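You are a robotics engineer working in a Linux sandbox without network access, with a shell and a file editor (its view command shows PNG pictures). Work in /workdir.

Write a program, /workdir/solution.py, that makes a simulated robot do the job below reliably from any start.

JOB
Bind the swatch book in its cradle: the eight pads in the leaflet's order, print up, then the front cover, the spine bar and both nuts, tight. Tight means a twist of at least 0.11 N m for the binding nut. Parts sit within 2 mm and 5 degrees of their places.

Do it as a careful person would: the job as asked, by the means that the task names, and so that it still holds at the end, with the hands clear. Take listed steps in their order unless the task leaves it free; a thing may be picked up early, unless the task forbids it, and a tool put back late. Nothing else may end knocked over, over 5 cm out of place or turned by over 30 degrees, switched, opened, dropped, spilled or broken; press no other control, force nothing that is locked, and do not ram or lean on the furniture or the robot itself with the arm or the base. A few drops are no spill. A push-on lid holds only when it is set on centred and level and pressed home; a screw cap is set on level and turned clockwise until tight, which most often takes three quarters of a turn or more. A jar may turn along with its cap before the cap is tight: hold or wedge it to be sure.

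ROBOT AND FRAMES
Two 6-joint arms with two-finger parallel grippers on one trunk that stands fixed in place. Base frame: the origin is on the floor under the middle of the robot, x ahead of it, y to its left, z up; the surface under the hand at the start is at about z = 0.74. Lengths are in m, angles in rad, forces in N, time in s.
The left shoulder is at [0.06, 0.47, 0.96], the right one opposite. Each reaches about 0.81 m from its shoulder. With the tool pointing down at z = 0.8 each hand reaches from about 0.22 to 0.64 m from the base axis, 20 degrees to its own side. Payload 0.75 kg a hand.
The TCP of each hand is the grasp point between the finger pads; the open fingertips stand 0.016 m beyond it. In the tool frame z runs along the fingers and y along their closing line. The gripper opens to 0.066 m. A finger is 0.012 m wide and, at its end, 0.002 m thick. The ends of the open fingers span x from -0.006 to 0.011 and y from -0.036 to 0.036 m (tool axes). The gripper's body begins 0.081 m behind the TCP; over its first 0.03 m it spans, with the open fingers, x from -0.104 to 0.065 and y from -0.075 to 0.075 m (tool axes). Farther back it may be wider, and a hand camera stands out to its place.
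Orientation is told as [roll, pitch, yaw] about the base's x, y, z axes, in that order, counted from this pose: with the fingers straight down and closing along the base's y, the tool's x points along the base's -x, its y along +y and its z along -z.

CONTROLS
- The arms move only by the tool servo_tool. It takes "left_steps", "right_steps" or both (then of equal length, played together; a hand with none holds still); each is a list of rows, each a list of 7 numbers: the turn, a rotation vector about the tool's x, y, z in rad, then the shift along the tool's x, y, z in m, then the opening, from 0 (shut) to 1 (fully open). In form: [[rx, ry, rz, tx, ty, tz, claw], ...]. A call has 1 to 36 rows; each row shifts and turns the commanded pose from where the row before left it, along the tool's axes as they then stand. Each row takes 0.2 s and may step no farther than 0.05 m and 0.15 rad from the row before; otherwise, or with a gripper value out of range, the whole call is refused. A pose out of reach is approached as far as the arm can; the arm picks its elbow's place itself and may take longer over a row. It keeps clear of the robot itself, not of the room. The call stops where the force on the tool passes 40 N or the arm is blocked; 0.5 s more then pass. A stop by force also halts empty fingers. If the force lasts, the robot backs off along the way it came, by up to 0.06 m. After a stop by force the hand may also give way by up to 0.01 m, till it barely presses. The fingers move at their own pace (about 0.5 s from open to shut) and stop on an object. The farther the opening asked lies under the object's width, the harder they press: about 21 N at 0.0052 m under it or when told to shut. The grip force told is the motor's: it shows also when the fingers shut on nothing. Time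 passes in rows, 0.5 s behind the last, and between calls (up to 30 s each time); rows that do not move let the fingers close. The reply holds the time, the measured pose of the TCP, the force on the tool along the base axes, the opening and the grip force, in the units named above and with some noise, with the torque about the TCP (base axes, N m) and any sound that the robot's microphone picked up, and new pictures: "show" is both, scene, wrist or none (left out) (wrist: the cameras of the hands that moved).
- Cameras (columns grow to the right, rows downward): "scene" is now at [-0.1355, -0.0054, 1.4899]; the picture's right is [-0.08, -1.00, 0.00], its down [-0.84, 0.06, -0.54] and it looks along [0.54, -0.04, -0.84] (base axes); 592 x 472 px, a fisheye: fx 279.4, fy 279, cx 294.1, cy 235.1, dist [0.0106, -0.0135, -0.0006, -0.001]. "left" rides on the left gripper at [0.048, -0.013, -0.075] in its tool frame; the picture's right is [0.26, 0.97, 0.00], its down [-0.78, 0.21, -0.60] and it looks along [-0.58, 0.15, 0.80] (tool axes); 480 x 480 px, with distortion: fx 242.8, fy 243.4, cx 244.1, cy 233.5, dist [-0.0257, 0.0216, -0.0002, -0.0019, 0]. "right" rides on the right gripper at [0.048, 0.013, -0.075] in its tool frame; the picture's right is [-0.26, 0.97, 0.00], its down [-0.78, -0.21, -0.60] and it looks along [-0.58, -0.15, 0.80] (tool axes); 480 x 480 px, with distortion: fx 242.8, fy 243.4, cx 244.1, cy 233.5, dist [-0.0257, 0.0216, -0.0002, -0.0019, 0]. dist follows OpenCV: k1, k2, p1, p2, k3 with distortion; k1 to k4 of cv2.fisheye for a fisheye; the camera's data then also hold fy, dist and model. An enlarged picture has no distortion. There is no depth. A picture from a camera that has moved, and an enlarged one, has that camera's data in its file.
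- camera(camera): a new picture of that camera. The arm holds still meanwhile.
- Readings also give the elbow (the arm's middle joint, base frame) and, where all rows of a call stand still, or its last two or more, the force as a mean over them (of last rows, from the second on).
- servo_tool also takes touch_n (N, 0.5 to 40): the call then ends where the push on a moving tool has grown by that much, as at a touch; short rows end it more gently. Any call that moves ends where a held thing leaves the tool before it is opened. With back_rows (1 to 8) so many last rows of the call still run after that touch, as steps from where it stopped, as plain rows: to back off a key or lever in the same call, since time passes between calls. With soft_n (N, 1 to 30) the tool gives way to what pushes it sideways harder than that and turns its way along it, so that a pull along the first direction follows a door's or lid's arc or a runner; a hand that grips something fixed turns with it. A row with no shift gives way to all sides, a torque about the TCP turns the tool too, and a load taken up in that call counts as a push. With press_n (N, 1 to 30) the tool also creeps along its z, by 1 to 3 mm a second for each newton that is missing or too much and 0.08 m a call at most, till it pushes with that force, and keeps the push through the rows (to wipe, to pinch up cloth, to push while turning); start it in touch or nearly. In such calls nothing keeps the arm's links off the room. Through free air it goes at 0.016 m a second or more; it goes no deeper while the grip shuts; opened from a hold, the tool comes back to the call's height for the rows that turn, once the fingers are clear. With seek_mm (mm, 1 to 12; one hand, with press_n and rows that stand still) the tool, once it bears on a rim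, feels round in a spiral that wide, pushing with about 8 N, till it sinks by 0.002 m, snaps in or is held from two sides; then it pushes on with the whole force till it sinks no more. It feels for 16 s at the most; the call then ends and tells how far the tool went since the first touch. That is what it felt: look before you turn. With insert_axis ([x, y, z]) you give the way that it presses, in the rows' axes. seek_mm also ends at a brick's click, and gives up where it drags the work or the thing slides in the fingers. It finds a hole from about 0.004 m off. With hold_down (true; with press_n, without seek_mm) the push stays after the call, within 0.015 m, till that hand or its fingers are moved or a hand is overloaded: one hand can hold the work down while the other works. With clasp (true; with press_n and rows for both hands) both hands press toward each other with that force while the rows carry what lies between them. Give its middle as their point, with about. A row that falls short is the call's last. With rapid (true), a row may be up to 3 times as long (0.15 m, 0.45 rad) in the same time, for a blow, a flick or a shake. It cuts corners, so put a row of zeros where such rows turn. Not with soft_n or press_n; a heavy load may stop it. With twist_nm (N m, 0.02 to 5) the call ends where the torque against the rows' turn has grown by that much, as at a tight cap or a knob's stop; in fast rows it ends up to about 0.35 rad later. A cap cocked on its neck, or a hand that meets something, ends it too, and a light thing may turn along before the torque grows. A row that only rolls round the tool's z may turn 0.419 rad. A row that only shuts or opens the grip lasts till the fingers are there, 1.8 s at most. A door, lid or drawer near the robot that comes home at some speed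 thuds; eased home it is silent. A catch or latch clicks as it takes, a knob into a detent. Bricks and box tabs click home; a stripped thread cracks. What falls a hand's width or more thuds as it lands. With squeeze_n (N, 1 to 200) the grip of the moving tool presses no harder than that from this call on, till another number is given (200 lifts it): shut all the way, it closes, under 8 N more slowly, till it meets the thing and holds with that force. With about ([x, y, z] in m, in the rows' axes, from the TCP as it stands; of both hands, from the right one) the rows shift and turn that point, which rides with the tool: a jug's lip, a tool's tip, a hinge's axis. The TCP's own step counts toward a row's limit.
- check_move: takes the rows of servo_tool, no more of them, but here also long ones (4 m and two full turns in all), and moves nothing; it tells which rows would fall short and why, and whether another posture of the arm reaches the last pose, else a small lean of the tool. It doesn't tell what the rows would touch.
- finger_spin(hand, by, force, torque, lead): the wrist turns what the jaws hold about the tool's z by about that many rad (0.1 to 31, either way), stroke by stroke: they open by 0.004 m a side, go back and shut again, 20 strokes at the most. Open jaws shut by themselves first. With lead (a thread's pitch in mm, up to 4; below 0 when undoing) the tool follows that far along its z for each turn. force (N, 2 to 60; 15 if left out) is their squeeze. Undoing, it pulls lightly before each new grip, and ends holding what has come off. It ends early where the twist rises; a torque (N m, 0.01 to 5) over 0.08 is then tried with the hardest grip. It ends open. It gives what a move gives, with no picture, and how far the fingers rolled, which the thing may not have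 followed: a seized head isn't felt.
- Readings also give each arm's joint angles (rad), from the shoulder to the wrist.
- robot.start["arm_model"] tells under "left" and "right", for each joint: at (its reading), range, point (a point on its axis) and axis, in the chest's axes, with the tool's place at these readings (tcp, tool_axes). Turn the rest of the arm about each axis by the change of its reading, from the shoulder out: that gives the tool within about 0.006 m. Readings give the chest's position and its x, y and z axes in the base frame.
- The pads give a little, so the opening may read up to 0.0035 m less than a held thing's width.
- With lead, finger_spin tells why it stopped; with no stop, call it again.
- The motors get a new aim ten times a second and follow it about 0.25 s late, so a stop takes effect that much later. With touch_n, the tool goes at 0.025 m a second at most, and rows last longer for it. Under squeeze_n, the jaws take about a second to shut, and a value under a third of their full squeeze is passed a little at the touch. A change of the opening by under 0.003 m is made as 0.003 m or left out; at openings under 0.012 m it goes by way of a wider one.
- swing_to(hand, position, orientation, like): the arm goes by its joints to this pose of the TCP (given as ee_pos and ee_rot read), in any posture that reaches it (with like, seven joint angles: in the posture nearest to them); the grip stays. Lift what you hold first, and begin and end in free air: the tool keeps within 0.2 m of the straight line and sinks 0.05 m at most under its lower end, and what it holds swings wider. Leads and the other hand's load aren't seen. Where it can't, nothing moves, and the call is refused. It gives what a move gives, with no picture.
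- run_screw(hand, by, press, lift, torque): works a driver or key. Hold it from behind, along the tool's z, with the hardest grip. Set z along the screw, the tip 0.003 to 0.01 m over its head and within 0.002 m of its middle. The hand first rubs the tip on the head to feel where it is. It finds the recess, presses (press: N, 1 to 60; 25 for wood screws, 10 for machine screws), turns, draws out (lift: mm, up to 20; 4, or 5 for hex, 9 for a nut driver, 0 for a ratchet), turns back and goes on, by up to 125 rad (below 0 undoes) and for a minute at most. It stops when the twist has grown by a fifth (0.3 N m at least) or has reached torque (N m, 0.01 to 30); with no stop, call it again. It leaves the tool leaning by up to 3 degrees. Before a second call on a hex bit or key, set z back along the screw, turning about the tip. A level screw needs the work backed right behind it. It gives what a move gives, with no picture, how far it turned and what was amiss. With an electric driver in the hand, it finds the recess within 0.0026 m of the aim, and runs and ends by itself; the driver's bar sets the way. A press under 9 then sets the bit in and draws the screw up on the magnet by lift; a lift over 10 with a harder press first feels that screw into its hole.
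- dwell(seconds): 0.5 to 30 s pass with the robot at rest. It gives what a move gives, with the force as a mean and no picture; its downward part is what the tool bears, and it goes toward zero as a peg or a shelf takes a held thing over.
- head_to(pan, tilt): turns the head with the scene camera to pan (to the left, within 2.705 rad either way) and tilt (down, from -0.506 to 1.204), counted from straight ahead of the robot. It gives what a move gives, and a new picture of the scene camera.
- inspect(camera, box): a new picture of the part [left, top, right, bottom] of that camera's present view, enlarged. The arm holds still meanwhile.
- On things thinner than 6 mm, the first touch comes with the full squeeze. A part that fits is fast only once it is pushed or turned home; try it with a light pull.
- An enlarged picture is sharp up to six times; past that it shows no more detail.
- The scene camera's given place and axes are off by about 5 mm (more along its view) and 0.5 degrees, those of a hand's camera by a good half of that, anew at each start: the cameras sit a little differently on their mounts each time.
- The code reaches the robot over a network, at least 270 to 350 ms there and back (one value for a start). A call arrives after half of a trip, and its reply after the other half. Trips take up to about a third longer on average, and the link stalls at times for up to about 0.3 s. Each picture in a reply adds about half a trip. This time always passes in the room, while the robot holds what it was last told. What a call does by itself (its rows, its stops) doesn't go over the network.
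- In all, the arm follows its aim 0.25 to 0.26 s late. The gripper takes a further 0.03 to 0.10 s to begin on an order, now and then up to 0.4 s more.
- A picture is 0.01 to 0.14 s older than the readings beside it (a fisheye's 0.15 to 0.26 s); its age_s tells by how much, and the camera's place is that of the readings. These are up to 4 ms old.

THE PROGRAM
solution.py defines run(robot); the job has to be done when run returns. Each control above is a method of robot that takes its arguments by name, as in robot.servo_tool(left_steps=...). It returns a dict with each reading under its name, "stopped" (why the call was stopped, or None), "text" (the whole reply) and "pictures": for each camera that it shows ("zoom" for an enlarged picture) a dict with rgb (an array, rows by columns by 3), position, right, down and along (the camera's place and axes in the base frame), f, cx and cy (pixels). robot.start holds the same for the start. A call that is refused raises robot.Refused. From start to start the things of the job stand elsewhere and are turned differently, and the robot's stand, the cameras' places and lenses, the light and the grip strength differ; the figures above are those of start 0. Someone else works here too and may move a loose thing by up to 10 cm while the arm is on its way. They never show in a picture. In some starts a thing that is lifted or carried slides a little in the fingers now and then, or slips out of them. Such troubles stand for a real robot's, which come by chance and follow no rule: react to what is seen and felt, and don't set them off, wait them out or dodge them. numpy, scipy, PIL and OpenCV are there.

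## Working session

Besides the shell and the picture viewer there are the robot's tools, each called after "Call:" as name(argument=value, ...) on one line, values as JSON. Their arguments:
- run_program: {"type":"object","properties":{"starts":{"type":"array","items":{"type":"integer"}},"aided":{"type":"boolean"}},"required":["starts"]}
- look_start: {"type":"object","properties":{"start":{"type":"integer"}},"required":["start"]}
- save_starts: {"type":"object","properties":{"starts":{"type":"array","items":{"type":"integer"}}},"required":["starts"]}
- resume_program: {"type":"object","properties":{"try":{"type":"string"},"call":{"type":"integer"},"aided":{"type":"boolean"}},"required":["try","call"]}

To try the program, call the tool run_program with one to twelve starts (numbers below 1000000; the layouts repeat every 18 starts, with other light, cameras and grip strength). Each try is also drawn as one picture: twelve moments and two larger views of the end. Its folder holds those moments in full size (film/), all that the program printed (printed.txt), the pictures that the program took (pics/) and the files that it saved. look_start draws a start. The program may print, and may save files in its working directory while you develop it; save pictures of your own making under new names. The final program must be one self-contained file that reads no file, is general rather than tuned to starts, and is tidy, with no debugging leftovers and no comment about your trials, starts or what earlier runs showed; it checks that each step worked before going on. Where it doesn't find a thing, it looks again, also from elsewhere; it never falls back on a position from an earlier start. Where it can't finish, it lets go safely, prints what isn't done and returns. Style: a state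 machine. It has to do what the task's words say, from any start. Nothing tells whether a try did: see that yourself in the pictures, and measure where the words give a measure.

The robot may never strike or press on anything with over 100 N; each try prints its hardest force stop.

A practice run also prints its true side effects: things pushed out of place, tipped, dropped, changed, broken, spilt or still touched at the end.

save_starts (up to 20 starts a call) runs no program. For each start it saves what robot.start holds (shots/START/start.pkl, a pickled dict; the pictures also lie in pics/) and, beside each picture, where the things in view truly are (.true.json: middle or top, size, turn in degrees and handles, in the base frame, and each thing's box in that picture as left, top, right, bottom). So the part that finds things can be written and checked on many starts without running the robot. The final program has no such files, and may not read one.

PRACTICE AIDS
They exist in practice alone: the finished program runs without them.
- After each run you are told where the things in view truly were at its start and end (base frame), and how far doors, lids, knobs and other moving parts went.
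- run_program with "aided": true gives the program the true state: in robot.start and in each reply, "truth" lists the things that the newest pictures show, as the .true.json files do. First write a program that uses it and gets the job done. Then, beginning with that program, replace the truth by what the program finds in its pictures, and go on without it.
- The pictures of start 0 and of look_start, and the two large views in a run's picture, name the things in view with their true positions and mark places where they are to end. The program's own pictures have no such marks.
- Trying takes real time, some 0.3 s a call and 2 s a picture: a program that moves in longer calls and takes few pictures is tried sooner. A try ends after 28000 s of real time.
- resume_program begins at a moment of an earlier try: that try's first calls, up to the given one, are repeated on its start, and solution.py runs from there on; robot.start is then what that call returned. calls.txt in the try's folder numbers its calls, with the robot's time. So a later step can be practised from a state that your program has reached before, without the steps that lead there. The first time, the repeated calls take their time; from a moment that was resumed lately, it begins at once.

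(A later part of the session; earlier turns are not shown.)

```bash
cd /workdir && ls && wc -l src/*.py && cat src/a_geom.py src/b_arm.py
```

```text
an10.py
an11.py
an12.py
an13.py
an14.py
an15.py
an16.py
an2.py
an3.py
an4.py
an5.py
an6.py
an7.py
an8.py
an9.py
build.sh
crop.py
dev.py
devhooks.py
e1.py
e10.py
e11.py
e12.py
e13.py
e14.py
e15.py
e16.py
e17.py
e18.py
e2.py
e3.py
e4.py
e5.py
e6.py
e7.py
e8.py
e9.py
kin0.py
lib0.py
m0.py
m1.py
mont.py
pics
res.sh
runs
shots
solution.py
src
start0
t1.py
t10.py
t11.py
t2.py
t3.py
t4.py
t5.py
t6.py
t7.py
t8.py
t9.py
tmp
vis0.py
  153 src/a_geom.py
  242 src/b_arm.py
   64 src/c_view.py
  221 src/d_fit.py
  252 src/e_find.py
   89 src/f_grasp.py
  193 src/g_job.py
 1214 total
"""Binds the swatch book: eight pads, the front cover, the spine bar and two nuts."""
import cv2
import numpy as np
from scipy.optimize import least_squares, linear_sum_assignment

# ---------------------------------------------------------------- geometry

EX, EY, EZ = np.eye(3)
TOOL_DOWN = np.diag([-1.0, 1.0, -1.0])


def unit(v):
    return v / (np.linalg.norm(v, axis=-1, keepdims=True) + 1e-12)


def rot(w):
    return cv2.Rodrigues(np.asarray(w, float))[0]


def rotvec(R):
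    v = 0.5 * np.array([R[2, 1] - R[1, 2], R[0, 2] - R[2, 0], R[1, 0] - R[0, 1]])
    s, c = np.linalg.norm(v), 0.5 * (np.trace(R) - 1)
    if c < -0.99:
        return cv2.Rodrigues(np.ascontiguousarray(R))[0].ravel()
    return v * (np.arctan2(s, c) / s if s > 1e-9 else 1.0)


def frame(R=None, p=(0, 0, 0)):
    M = np.eye(4)
    if R is not None:
        M[:3, :3] = R
    M[:3, 3] = p
    return M


def shift(*p):
    return frame(None, p if len(p) == 3 else p[0])


def inverse(M):
    return frame(M[:3, :3].T, -M[:3, :3].T @ M[:3, 3])


def apply(M, X):
    return np.asarray(X, float) @ M[:3, :3].T + M[:3, 3]


def small(x):
    """The motion of a shift x[:3] and a turn x[3:]."""
    return frame(rot(x[3:]), x[:3])


def gap(A, B):
    """The motion that leads from A to B, in the axes of A."""
    D = inverse(A) @ B
    return np.r_[D[:3, 3], rotvec(D[:3, :3])]


def flat(x, y, z, yaw):
    return frame(rot(yaw * EZ), (x, y, z))


def yaw_of(M):
    return np.arctan2(M[1, 0], M[0, 0])


def between(A, B, share):
    """The pose that lies a share of the straight way from A to B."""
    return frame(A[:3, :3] @ rot(share * rotvec(A[:3, :3].T @ B[:3, :3])), A[:3, 3] + share * (B - A)[:3, 3])


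def levelled(M):
    return flat(*M[:3, 3], yaw_of(M))


def tilt_of(M):
    return np.arccos(np.clip(M[2, 2], -1, 1))


def wrap(a):
    return (a + np.pi) % (2 * np.pi) - np.pi


def angles_of(R):
    A = R @ TOOL_DOWN
    return [float(np.arctan2(A[2, 1], A[2, 2])), float(-np.arcsin(A[2, 0])), float(np.arctan2(A[1, 0], A[0, 0]))]


def from_angles(a):
    return rot(a[2] * EZ) @ rot(a[1] * EY) @ rot(a[0] * EX) @ TOOL_DOWN


def leaning(azimuth, lean, side=0.0):
    """Tool axes with the fingers leaning toward an azimuth, the camera on top, the closing line tipped by side."""
    ahead = np.array([np.cos(azimuth), np.sin(azimuth), 0.0])
    z = np.sin(lean) * ahead - np.cos(lean) * EZ
    x = np.cos(lean) * ahead + np.sin(lean) * EZ
    return rot(side * ahead) @ np.column_stack([x, np.cross(z, x), z])


class Chain:
    """Kinematics of one arm. Joint angles are signed so that both arms follow the same formulas."""

    MOVING = [0, 1, 3, 4, 5, 6]

    def __init__(self, start, hand):
        model = start["arm_model"][hand]
        point = np.array(model["point"]) + np.round(start["chest position"], 3)
        mirror = np.sign(model["axis"][0][2])
        self.sign = np.array([mirror, 1, 1, mirror, 1, mirror])
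        self.range = np.sort(np.array(model["range"])[self.MOVING] * self.sign[:, None], axis=1)
        self.shoulder = point[1]
        upper = point[3] - point[1]
        self.upper = np.linalg.norm(upper)
        self.crook = np.arctan2(upper @ np.cross(model["axis"][1], EZ), upper[2]) - model["at"][1]
        self.fore = np.linalg.norm(point[5] - point[3])
        self.hand = np.linalg.norm(np.array(model["tcp"]) - model["point"][5])

    def joints(self, readings):
        return np.array(readings)[self.MOVING] * self.sign

    def readings(self, q):
        return [float(a) for a in np.insert(q * self.sign, 2, 0.0)]

    def links(self, q):
        """The tool's pose, and a point and the direction of each joint's axis."""
        turn = rot(q[0] * EZ)
        elbow = self.shoulder + self.upper * turn @ [np.sin(q[1] + self.crook), 0, np.cos(q[1] + self.crook)]
        fore = turn @ rot((q[1] + q[2]) * EY)
        wrist = elbow + self.fore * fore[:, 2]
        rolled = fore @ rot(q[3] * EZ)
        R = rolled @ rot(q[4] * EY) @ rot(q[5] * EZ)
        points = np.array([self.shoulder, self.shoulder, elbow, wrist, wrist, wrist])
        axes = np.array([EZ, turn[:, 1], turn[:, 1], fore[:, 2], rolled[:, 1], R[:, 2]])
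        return frame(R, wrist + self.hand * R[:, 2]), points, axes

    def pose(self, q):
        return self.links(q)[0]

    def jacobian(self, q):
        M, points, axes = self.links(q)
        return np.vstack([np.cross(axes, M[:3, 3] - points).T, axes.T])

    def solve(self, M):
        """Joint angles for a pose, elbow up; for one out of reach, those of the nearly straight arm."""
        w = M[:3, 3] - self.hand * M[:3, 2] - self.shoulder
        c = np.clip((w @ w - self.upper ** 2 - self.fore ** 2) / (2 * self.upper * self.fore), -0.9, 0.995)
        bend = np.arccos(c)
        lift = np.arctan2(np.hypot(w[0], w[1]), w[2]) - np.arctan2(self.fore * np.sin(bend), self.upper + self.fore * c)
        waist = np.arctan2(w[1], w[0])
        W = (rot(waist * EZ) @ rot((lift + bend) * EY)).T @ M[:3, :3]
        return np.array([waist, lift - self.crook, bend + self.crook, np.arctan2(W[1, 2], W[0, 2]),
                         np.arccos(np.clip(W[2, 2], -1, 1)), np.arctan2(W[2, 1], -W[2, 0])])


# ---------------------------------------------------------------- arms

class Trouble(Exception):
    """A step did not work out."""


class Arm:
    """One arm: its readings, the play of its joints, and the map from readings to where the tool truly is."""

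    JOINT_NOISE = np.array([1.0, 3.5, 4.0, 2.0, 3.0, 3.0]) * 1e-3
    # offsets of the six joints, then shift and turn of the shoulder, then of the tool
    ERROR_SPREAD = np.repeat([0.03, 0.008, 0.01, 0.0015, 0.005], [6, 3, 3, 3, 3])
    FULL_WIDTH = 0.066

    def __init__(self, robot, hand):
        self.robot, self.hand = robot, hand
        self.chain = Chain(robot.start, hand)
        self.inward = -np.sign(self.chain.shoulder[1])
        self.claw = 1.0
        self.sag = np.array([0, 0.02, 0.008, 0, 0, 0.0])
        self.play = np.array([1.5, 11, 6, 2, 2, 2]) * 1e-3
        self.doubt = np.array([np.diag([(2 * n) ** 2, (0.3 * p) ** 2]) for n, p in zip(self.JOINT_NOISE, self.play)])
        self.errors = np.zeros(len(self.ERROR_SPREAD))
        self.sightings = []
        self.read(robot.start)
        self.command = self.chain.pose(self.q)
        self.mount = inverse(self.chain.pose(self.q)) @ View(robot.start["pictures"][hand]).pose

    def read(self, reply):
        h = self.hand
        q = self.chain.joints(reply[h + "_joint angles"])
        M = self.chain.pose(q)
        miss = np.r_[np.array(reply[h + "_ee_pos"]) - M[:3, 3], rotvec(from_angles(reply[h + "_ee_rot"]) @ M[:3, :3].T)]
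        weight = np.repeat([1 / 0.08, 1 / 1.2], 3)
        J = self.chain.jacobian(q) * weight[:, None]
        self.q = q + np.linalg.solve(J.T @ J + np.eye(6) / 0.55 ** 2, J.T @ (miss * weight))
        self.width = reply[h + "_width"]
        self.grip = reply[h + "_finger_force"]

    # -- where the tool truly is

    def place(self, q, errors=None):
        """The tool's pose on the table for joint readings q."""
        e = self.errors if errors is None else errors
        base = shift(self.chain.shoulder)
        return base @ small(e[6:12]) @ inverse(base) @ self.chain.pose(q + e[:6]) @ small(e[12:])

    def refit(self):
        """Fits the arm's errors to the camera poses that pictures of the table have given."""
        floor = np.diag(np.repeat([0.0006, 0.003], 3) ** 2)
        weights = [np.linalg.cholesky(np.linalg.inv(np.linalg.inv(known) + floor)).T for _, _, known in self.sightings]

        def misses(e):
            return np.concatenate([e / self.ERROR_SPREAD] + [
                w @ gap(camera, self.place(q, e) @ self.mount) for (q, camera, _), w in zip(self.sightings, weights)])

        self.errors = least_squares(misses, self.errors, loss="soft_l1", f_scale=2, x_scale=0.01).x

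    @property
    def tool(self):
        return self.place(self.q)

    def joints_for(self, M, within=2e-5):
        q = self.chain.solve(M)
        wish = M
        for _ in range(6):
            miss = inverse(self.place(q)) @ M
            if np.abs(miss - np.eye(4)).max() < within:
                break
            wish = wish @ miss
            q = self.chain.solve(wish)
        return q

    def margin(self, q):
        """How far the joints stay from their limits and the elbow from straight, in rad."""
        low, high = self.chain.range.T
        return min((q - low).min(), (high - q).min() + 0.02, 0.25 * (q[2] - self.chain.crook - 0.2), 0.3 * (q[4] - 0.12))

    def look(self):
        view = View(self.robot.camera(camera=self.hand)["pictures"][self.hand])
        view.pose = self.tool @ self.mount
        Fingers(self.width).hide(view, inverse(self.mount))
        return view

    def measure_mount(self):
        """Finds the camera's place on the gripper from the fingers' outline at two openings."""
        views = []
        for claw in (0.3, 1.0):
            self.fingers(claw)
            views.append((View(self.robot.camera(camera=self.hand)["pictures"][self.hand]), Fingers(self.width)))
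        for guess in (shift(x, y, 0) for x in (0, 0.005, -0.005) for y in (0, 0.005, -0.005)):
            fit = Fit([(view, shape, lambda x: inverse(self.mount) @ guess @ small(x)) for view, shape in views],
                      np.repeat([0.004, 0.005], 3), 16)
            if min(fit.support(0), fit.support(1)) > 0.75:
                self.mount = inverse(guess @ small(fit.x)) @ self.mount
                return True
        return False

    # -- moving

    @property
    def aim(self):
        return self.chain.solve(self.command)

    def row(self, M):
        """The row that takes the command to a pose. The robot keeps four decimals; the rest goes into the next row."""
        move = np.round(gap(self.command, M), 4)
        self.command = self.command @ small(move)
        return [*move[3:].tolist(), *move[:3].tolist(), float(self.claw)]

    def play_rows(self, rows, **options):
        for k in range(0, len(rows), 36):
            reply = self.robot.servo_tool(**{self.hand + "_steps": rows[k:k + 36]}, **options)
            self.read(reply)
            if reply["stopped"]:
                self.command = self.chain.pose(self.q)
                return reply["stopped"]
        return None

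    def rows(self, aims, step):
        """Rows that take the command through these joint positions, at most a step at a time."""
        low, high = self.chain.range.T
        aims = [np.clip(a, np.maximum(low, [-9, -9, self.chain.crook + 0.08, -9, -9, -9]), high - 0.002) for a in aims]
        rows = []
        for last, aim in zip([self.aim] + aims, aims):
            count, longest = 1 + int(np.abs(aim - last).max() / (4 * step)), 1.0
            while longest > step:
                poses = [self.chain.pose(q) for q in np.linspace(last, aim, count + 1)]
                moves = np.array([gap(A, B) for A, B in zip(poses, poses[1:])])
                longest = max(np.linalg.norm(moves[:, :3], axis=1).max(), np.linalg.norm(moves[:, 3:], axis=1).max() / 3.5)
                count = max(count + 1, int(count * longest / step))
            rows += [self.row(M) for M in poses[1:]]
        return rows

    def learn(self, way):
        """Refines each joint's sag and play from where it came to rest after moving one way."""
        for j in np.flatnonzero(way):
            H = np.array([1.0, -way[j]])
            P = self.doubt[j] + np.diag([(0.7 * self.JOINT_NOISE[j]) ** 2, 0])
            gain = P @ H / (H @ P @ H + (0.7 * self.JOINT_NOISE[j]) ** 2)
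            change = gain * (self.q[j] - self.aim[j] - H @ [self.sag[j], self.play[j]])
            self.sag[j] += change[0]
            self.play[j] = np.clip(self.play[j] + change[1], 0, 0.02)
            self.doubt[j] = P - np.outer(gain, H @ P)

    def follow(self, path, step=0.03, **options):
        """Goes through joint positions in one move."""
        aims, last = [], self.q
        for q in path:
            way = np.where(np.abs(q - last) > 0.003, np.sign(q - last), 0)
            aims += [last - self.sag + way * self.play, q - self.sag + way * self.play][len(aims) > 0:]
            last = q
        stopped = self.play_rows(self.rows(aims, step), **options)
        if not stopped:
            self.learn(way)
        return stopped

    def line(self, start, goal, spacing=0.025):
        whole = gap(start, goal)
        count = int(1 + np.linalg.norm(whole[:3]) / spacing + np.linalg.norm(whole[3:]) / (8 * spacing))
        return [self.joints_for(between(start, goal, k / count)) for k in range(1, count + 1)]

    def glide(self, goal, step=0.012):
        """Moves the tool along a straight line."""
        if self.follow(self.line(self.tool, goal), step):
            raise Trouble(f"the {self.hand} arm met something")

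    def travel(self, goal, height=0.885):
        """Rises to a safe height, crosses over and comes down on the goal."""
        start = self.tool
        up, over = (shift(0, 0, max(0.0, height - M[2, 3])) @ M for M in (start, goal))
        path = self.line(start, up) if start[2, 3] < height - 0.005 else []
        path += self.line(up, over, 0.08) + (self.line(over, goal) if goal[2, 3] < height else [])
        if self.follow(path):
            raise Trouble(f"the {self.hand} arm met something")

    def park(self):
        self.travel(frame(leaning(0.94 * self.inward, 0.5), [0.36, -0.45 * self.inward, 0.98]))

    def shifts(self, steps, turn=np.zeros(3)):
        """Rows that shift the tool by these steps along the table's axes, and turn it in the first of them."""
        inverse_jacobian = np.linalg.inv(self.chain.jacobian(self.q))
        here = self.tool[:3, 3]
        gain = np.column_stack([self.place(self.q + 1e-5 * dq)[:3, 3] - here for dq in inverse_jacobian.T[:3]]) / 1e-5
        M = frame(rot(turn) @ self.command[:3, :3], self.command[:3, 3])
        return [self.row(shift(np.linalg.solve(gain, way)) @ M) for way in np.cumsum(steps, axis=0)]

    def miss(self, goal, point):
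        """The shift and the turn by which a frame that rides with the tool falls short of a goal."""
        now = self.tool @ point
        return np.r_[goal[:3, 3] - now[:3, 3], rotvec(goal[:3, :3] @ now[:3, :3].T)]

    def come_again(self, change, turn):
        """Rises and comes down by the same way each time, so that friction acts alike, with a shift and a turn."""
        aside = 0.001 * unit(np.cross(EZ, self.tool[:3, 3] - self.chain.shoulder))
        steps = [0.01 * EZ] * 2 + [0.004 * EZ + 2 * aside + change / 2] * 2 + [-2.5 * aside] * 2 + [0 * EZ, aside] + [-0.004 * EZ] * 7
        if self.play_rows(self.shifts(steps[:2]) + self.shifts(steps[2:], turn)):
            raise Trouble(f"the {self.hand} arm met something")

    def hover(self, goal, point, slack, tries=14):
        """Brings a frame that rides with the tool down on a goal, within a slack: sideways, in height, tilt and turn.

        Each arrival scatters, so later misses are made up for only in part."""
        for k in range(tries):
            miss = self.miss(goal, point)
            turn = np.clip(miss[3:], -0.08, 0.08) * (np.abs(miss[3:]) > 0.7 * np.array(slack)[[2, 2, 3]]).any()
            sure = np.clip(miss[:3], -0.0015, 0.0015) * (1 - max(0.3, 1 / max(k, 1)))
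            self.come_again(miss[:3] - sure - np.cross(turn, (self.tool @ point - self.tool)[:3, 3]), turn)
            miss = self.miss(goal, point)
            note("  hover", miss * 1e3)  #DEV
            if (np.abs([np.hypot(*miss[:2]), miss[2], np.hypot(*miss[3:5]), miss[5]]) <= np.multiply(slack, 1 + 0.05 * k)).all():
                return True
        return False

    def sink(self, point, height, step=0.008, over=None):
        """Lowers a frame that rides with the tool to a height, keeping it over a spot; False if something holds it up."""
        lead, now = 0.0, (self.tool @ point)[:3, 3]
        while now[2] > height + 0.0007:
            down = np.clip(0.7 * (now[2] - height), 0.0012, step)
            back = np.zeros(3)
            if over is not None:
                outward = unit((now - self.chain.shoulder) * [1, 1, 0])
                back = 0.4 * np.clip(outward @ (over - now), -0.002, 0.002) * outward
            count = int(np.ceil(down / 0.006))
            stopped = self.play_rows(self.shifts([(back - down * EZ) / count] * count))
            before, now = now, (self.tool @ point)[:3, 3]
            lead = max(0.0, lead + down - (before - now)[2])
            note("  sink", now * 1e3, lead * 1e3)  #DEV
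            if stopped or lead > 0.005:
                return False
        return True

    def rise(self, height):
        count = int(np.ceil(height / 0.006))
        if self.play_rows(self.shifts([height / count * EZ] * count)):
            raise Trouble(f"the {self.hand} arm met something")

    def fingers(self, claw, rows=4, **options):
        self.claw = claw
        return self.play_rows([[0, 0, 0, 0, 0, 0, float(claw)]] * rows, **options)
```

```bash
cd /workdir && cat src/c_view.py src/d_fit.py
```

```text
# ---------------------------------------------------------------- pictures

class View:
    """A picture with its camera."""

    def __init__(self, picture):
        self.rgb = np.ascontiguousarray(picture["rgb"])
        self.image = cv2.GaussianBlur(self.rgb.astype(np.float32), (0, 0), 0.7)
        u, _, v = np.linalg.svd(np.column_stack([picture["right"], picture["down"], picture["along"]]))
        self.pose = frame(u @ v, picture["position"])
        self.focal = np.array([picture["f"], picture.get("fy", picture["f"])])
        self.centre = np.array([picture["cx"], picture["cy"]])
        self.dist, self.fisheye = picture.get("dist"), picture.get("model") == "fisheye"
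        self.hidden = np.zeros(self.rgb.shape[:2], np.uint8)

    def pixels(self, X):
        """Where points given in the camera's axes appear."""
        x = X[..., :2] / np.maximum(X[..., 2:], 1e-4)
        if self.dist is not None:
            r2, k = (x ** 2).sum(-1, keepdims=True), self.dist
            if self.fisheye:
                r = np.sqrt(r2) + 1e-12
                t = np.arctan(r)
                x = x * t * np.polyval([k[3], k[2], k[1], k[0], 1], t * t) / r
            else:
                a, b = x[..., :1], x[..., 1:]
                x = x * (1 + r2 * (k[0] + r2 * k[1])) + np.concatenate(
                    [2 * k[2] * a * b + k[3] * (r2 + 2 * a * a), k[2] * (r2 + 2 * b * b) + 2 * k[3] * a * b], -1)
        return x * self.focal + self.centre

    def project(self, X):
        return self.pixels(apply(inverse(self.pose), X))

    def rays(self, uv):
        """Directions on the table's axes in which pixels look."""
        uv = np.asarray(uv, float)
        X = np.concatenate([(uv - self.centre) / self.focal, np.ones_like(uv[..., :1])], -1)
        for _ in range(0 if self.dist is None else 8):
            X[..., :2] += (uv - self.pixels(X)) / self.focal
        return unit(X) @ self.pose[:3, :3].T

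    def ground(self, uv, z):
        d = self.rays(uv)
        return self.pose[:3, 3] + d * (z - self.pose[2, 3]) / d[..., 2:]

    def colours(self, uv):
        grid = uv.reshape(-1, uv.shape[-2] if uv.ndim > 1 else 1, 2).astype(np.float32)
        out = cv2.remap(self.image, grid[..., 0], grid[..., 1], cv2.INTER_LINEAR, borderMode=cv2.BORDER_REPLICATE)
        return out.reshape(*uv.shape[:-1], 3)

    def cover(self, X, border):
        """Marks the hull of points, given in the camera's axes, as hiding what lies behind."""
        flatly = X[:, :2] / np.maximum(X[:, 2:], 0.004) * self.focal + self.centre
        near = np.abs(flatly - self.centre).max(1, keepdims=True) < 1.2 * self.centre.max()
        hull = cv2.convexHull(np.round(np.where(near, self.pixels(X), flatly)).astype(np.int32))
        cv2.fillConvexPoly(self.hidden, hull, 1)
        cv2.polylines(self.hidden, [hull], True, 1, 2 * border - 1)

    def shows(self, uv, border=3):
        size = np.array(self.rgb.shape[1::-1])
        i = np.clip(uv, 0, size - 1).astype(int)
        return ((uv > border) & (uv < size - 1 - border)).all(-1) & (self.hidden[i[..., 1], i[..., 0]] == 0)


# ---------------------------------------------------------------- shapes, and fitting their edges to pictures
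# A part's origin is the middle of its top face; x runs along it, y toward its holes, z up.

POST_X, POST_Y, POST_RADIUS, TIP_RADIUS, POST_HEIGHT = 0.05, 0.016, 0.0025, 0.0015, 0.054
RIM, LOWER, HOLE, POST, TIP = range(5)


def ring(centre, radius, count, inward=False):
    a = np.arange(count) * 2 * np.pi / count
    out = np.column_stack([np.cos(a), np.sin(a), 0 * a])
    return centre + radius * out, np.cross(EZ, out), -out if inward else out


def line(a, b, out, step):
    count = max(2, int(np.linalg.norm(np.subtract(b, a)) / step) + 1)
    return np.linspace(a, b, count), np.tile(unit(np.subtract(b, a)), (count, 1)), np.tile(out, (count, 1))


def joined(pieces):
    """Points, directions along the edge, directions away from the face, and kinds."""
    return [np.concatenate([p[0][k] for p in pieces]) for k in range(3)] + [
        np.concatenate([np.full(len(p[0][0]), p[1]) for p in pieces])]


class Plate:
    def __init__(self, length, width, thickness, hole_y, hole_radius=0.0033, dull=True):
        self.length, self.width, self.thickness = length, width, thickness
        self.hole_y, self.hole_radius, self.dull = hole_y, hole_radius, dull
        self.holes = np.array([[-POST_X, hole_y, 0], [POST_X, hole_y, 0]])
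        x, y = np.meshgrid(np.linspace(-0.46, 0.46, 12) * length, np.array([-0.4, -0.15, 0.15, 0.4]) * width)
        self.face = np.column_stack([x.ravel(), y.ravel(), 0 * x.ravel()])

    def sides(self):
        a, b = self.length / 2, self.width / 2
        for s in (1, -1):
            yield line([0.002 - a, s * b, 0], [a - 0.002, s * b, 0], s * EY, 0.004)
            yield line([s * a, 0.002 - b, 0], [s * a, b - 0.002, 0], s * EX, 0.0025)

    def edges(self, eye):
        pieces = [(ring(h, self.hole_radius, 14, True), HOLE) for h in self.holes]
        for P, T, out in self.sides():
            pieces.append(((P, T, out), RIM))
            if unit(eye - P.mean(0)) @ out[0] > 0.15:
                pieces.append(((P - self.thickness * EZ, T, out - 2 * EZ), LOWER))
        return joined(pieces)


class Posts:
    """The two posts in the back cover's axes, from a height up."""

    dull, face = False, np.zeros((1, 3))

    def __init__(self, low):
        self.low = low

    def pieces(self, eye):
        for foot in PAD.holes:
            yield ring(foot + POST_HEIGHT * EZ, TIP_RADIUS, 10), TIP
            if np.linalg.norm((eye - foot)[:2]) > 0.25 * eye[2]:
                for out in np.outer((1, -1), unit(np.cross(EZ, eye - foot))):
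                    side = foot + POST_RADIUS * out
                    yield line(side + (self.low + 0.003) * EZ, side + (POST_HEIGHT - 0.002) * EZ, out, 0.002), POST

    def edges(self, eye):
        return joined(list(self.pieces(eye)))


class Back(Plate):
    """The back cover with its two posts. The cradle's brackets hide its corners."""

    def edges(self, eye):
        pieces = [(line([-0.058, s * self.width / 2, 0], [0.058, s * self.width / 2, 0], s * EY, 0.004), RIM) for s in (1, -1)]
        for s in (1, -1):
            if unit(eye - s * self.length / 2 * EX) @ (s * EX) < 0:
                pieces.append((line([s * self.length / 2, -0.02, 0], [s * self.length / 2, 0.02, 0], s * EX, 0.003), RIM))
        return joined(pieces + [piece for piece in Posts(0.0).pieces(eye) if piece[1] == POST])


class Nut:
    radius, width, bore, thickness, dull = 0.0103, 0.02, 0.0027, 0.012, False
    face = ring(np.zeros(3), 0.0065, 16)[0]

    def edges(self, eye):
        P, T, out = ring(np.zeros(3), self.radius, 36)
        front = np.einsum("ij,ij->i", unit(eye - P), out) > 0.12
        return joined([((P, T, out), RIM), (ring(np.zeros(3), self.bore, 16, True), HOLE),
                       ((P[front] - self.thickness * EZ, T[front], out[front] - 2 * EZ), LOWER)])


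PAD, COVER = Plate(0.15, 0.052, 0.005, POST_Y), Plate(0.15, 0.052, 0.003, POST_Y)
BAR, BACK, NUT = Plate(0.14, 0.016, 0.003, 0.0, 0.003, dull=False), Back(0.15, 0.052, 0.003, POST_Y), Nut()


def face_colour(view, shape, M):
    """The colour of a part's top face; M leads from the part's axes to the camera's."""
    uv = view.pixels(apply(M, shape.face))
    seen = view.shows(uv)
    return np.median(view.colours(uv)[seen], axis=0) if seen.sum() >= 4 else None


class EdgeSearch:
    """The colour steps that lie near a shape's expected edges in one picture."""

    def __init__(self, view, shape, place, x, reach):
        M = place(x)
        P, T, out, kind = shape.edges(inverse(M)[:3, 3])
        X = apply(M, P)
        uv = view.pixels(X)
        seen = view.shows(uv) & (X[:, 2] > 0.02)
        P, T, out, uv, self.kind = P[seen], T[seen], out[seen], uv[seen], kind[seen]
        self.share, self.uv, self.empty = seen.mean(), uv, seen.sum() < 8
        if self.empty:
            return
        along = unit(view.pixels(apply(M, P + 1e-4 * T)) - uv)
        normal = along[:, ::-1] * [1, -1]
        normal *= np.where(np.sum(normal * (view.pixels(apply(M, P + 1e-4 * out)) - uv), 1) < 0, -1, 1)[:, None]
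        self.normal = normal
        self.slope = np.stack([np.sum(normal * (view.pixels(apply(place(x + 1e-5 * e), P)) - uv), 1) / 1e-5
                               for e in np.eye(len(x))], 1)
        k = np.arange(-reach - 3, reach + 1.01, 0.5)
        track = uv[:, None] + k[:, None] * normal[:, None]
        aside = along[:, None] * np.where(np.isin(self.kind, (HOLE, TIP)), 0.4, 1.5)[:, None, None]
        colours = (view.colours(track) + view.colours(track + aside) + view.colours(track - aside)) / 3
        step = np.linalg.norm(colours[:, 2:] - colours[:, :-2], axis=-1)
        a, b, c = step[:, 4:-2], step[:, 5:-1], step[:, 6:]
        self.offset = k[6:-2] + 0.25 * np.clip((a - c) / np.minimum(a - 2 * b + c, -1e-6), -1, 1)
        level = 1.5 + 0.02 * np.linalg.norm(colours[:, 6:-2], axis=-1)
        self.strength = (b >= a) * (b > c) * b ** 2 / (b ** 2 + level ** 2) * view.shows(track[:, 6:-2], 2)
        self.strength *= np.minimum(1, 0.25 + 2 * b / (step.max(1, keepdims=True) + 1e-6))
        face = face_colour(view, shape, M)
        if shape.dull and face is not None:
            inner = colours[:, 1:-7] + 12
            tint = np.linalg.norm(unit(inner) - unit(face + 12), axis=-1) / 0.1
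            shade = np.log(np.linalg.norm(inner, axis=-1) / np.linalg.norm(face + 12)) / 0.35
            like = 0.1 + 0.9 * np.exp(-0.5 * (tint ** 2 + shade ** 2))
            self.strength *= np.where(np.isin(self.kind, (RIM, HOLE))[:, None], like, 0.6)

    def pull(self, dx, blur):
        """For each edge point, how far off the likeliest step lies, and how much it counts."""
        off = self.offset - (self.slope @ dx)[:, None]
        w = self.strength * np.exp(-0.5 * (off / blur) ** 2)
        total = w.sum(1)
        return (w * off).sum(1) / (total + 1e-9), total / (total + 0.2)


class Fit:
    """Finds the numbers x that lay shapes' edges on the edges in pictures.

    Each sight is (view, shape, place); place(x) leads from the shape's axes to the camera's.
    spread tells how far from zero x is expected, reach how many pixels away the edges may be."""

    PIXEL_NOISE = 1.0

    def __init__(self, sights, spread, reach):
        prior = np.diag(1 / np.square(spread))
        self.x, self.information = np.zeros(len(spread)), prior
        for far in [r for r in (reach, reach / 2) if r > 4] + [4, 3]:
            searches = [EdgeSearch(*sight, self.x, far) for sight in sights]
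            usable = [s for s in searches if not s.empty]
            dx = np.zeros_like(self.x)
            for blur in np.geomspace(0.5 * far if far > 3 else 0.8, max(0.55, 0.12 * far), 8):
                H, g = prior.copy(), -prior @ (self.x + dx)
                for s in usable:
                    off, weight = s.pull(dx, blur)
                    weighted = s.slope.T * weight / max(self.PIXEL_NOISE, blur) ** 2
                    H += weighted @ s.slope
                    g += weighted @ off
                dx += np.linalg.solve(H, g)
            self.x, self.information = self.x + dx, H
        self.searches, self.rest = searches, dx

    def support(self, index=0, kinds=(RIM, HOLE)):
        """The share of a sight's edge points of these kinds that have a clear step within a pixel."""
        s = self.searches[index]
        chosen = np.isin(s.kind, kinds)
        if s.empty or chosen.sum() < 4:
            return 0.0
        near = np.abs(s.offset - (s.slope @ self.rest)[:, None]) < 1.0
        return float(((s.strength * near).max(1) > 0.3)[chosen].mean())


FREE, ON_TABLE = np.ones(6), np.array([1, 1, 1e-3, 1e-3, 1e-3, 1])


def fit_part(views, shape, M, spread, reach):
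    """Refines a part's pose M in pictures whose cameras are known; spread is along and about the part's axes."""
    fit = Fit([(v, shape, lambda x, eye=inverse(v.pose): eye @ M @ small(x)) for v in views], spread, reach)
    return M @ small(fit.x), fit


class Fingers:
    """The outline of both fingers' ends in the tool's axes. Points are those of the finger on +y with the jaws shut."""

    TOP, TOE = np.array([0.0095, 0.0002, 0.0161]), np.array([-0.0005, 0.0, 0.0153])
    BACK, HEEL = np.array([0.0155, 0.0201, -0.02]), np.array([-0.0208, 0.0056, -0.04])
    BULK = np.array([[0.017, 0.024, -0.025], [0.030, 0.014, -0.045], [0.030, 0.034, -0.045], [0.02, 0.012, -0.06],
                     [-0.034, 0.006, -0.062], [-0.034, 0.03, -0.075], [0.01, 0.04, -0.075], [-0.02, 0.04, -0.045]])
    dull, face = False, np.zeros((1, 3))

    def __init__(self, width):
        self.width = width

    def corners(self, points, side):
        return (np.array(points) + self.width / 2 * EY) * [1, side, 1]

    def edges(self, eye):
        pieces = []
        for side in (1, -1):
            top, toe, back, heel = self.corners([self.TOP, self.TOE, self.BACK, self.HEEL], side)
            for a, b, begin, end, out, step in ((top, back, 0.06, 0.6, EX, 0.0016), (top, toe, 0.15, 0.85, 0.3 * EZ - side * EY, 0.0012),
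                                                (toe, heel, 0.04, 0.9, -side * EY, 0.0026)):
                pieces.append((line(a + begin * (b - a), a + end * (b - a), out, step), RIM))
        return joined(pieces)

    def hide(self, view, M):
        """Marks in a hand's picture what the fingers cover; M leads from the tool's axes to the camera's."""
        for side in (1, -1):
            for points in ([self.TOP, self.TOE, self.BACK, self.HEEL, self.BULK[0], self.BULK[-1]], [self.HEEL, *self.BULK]):
                view.cover(apply(M, self.corners(points, side)), 3)
```

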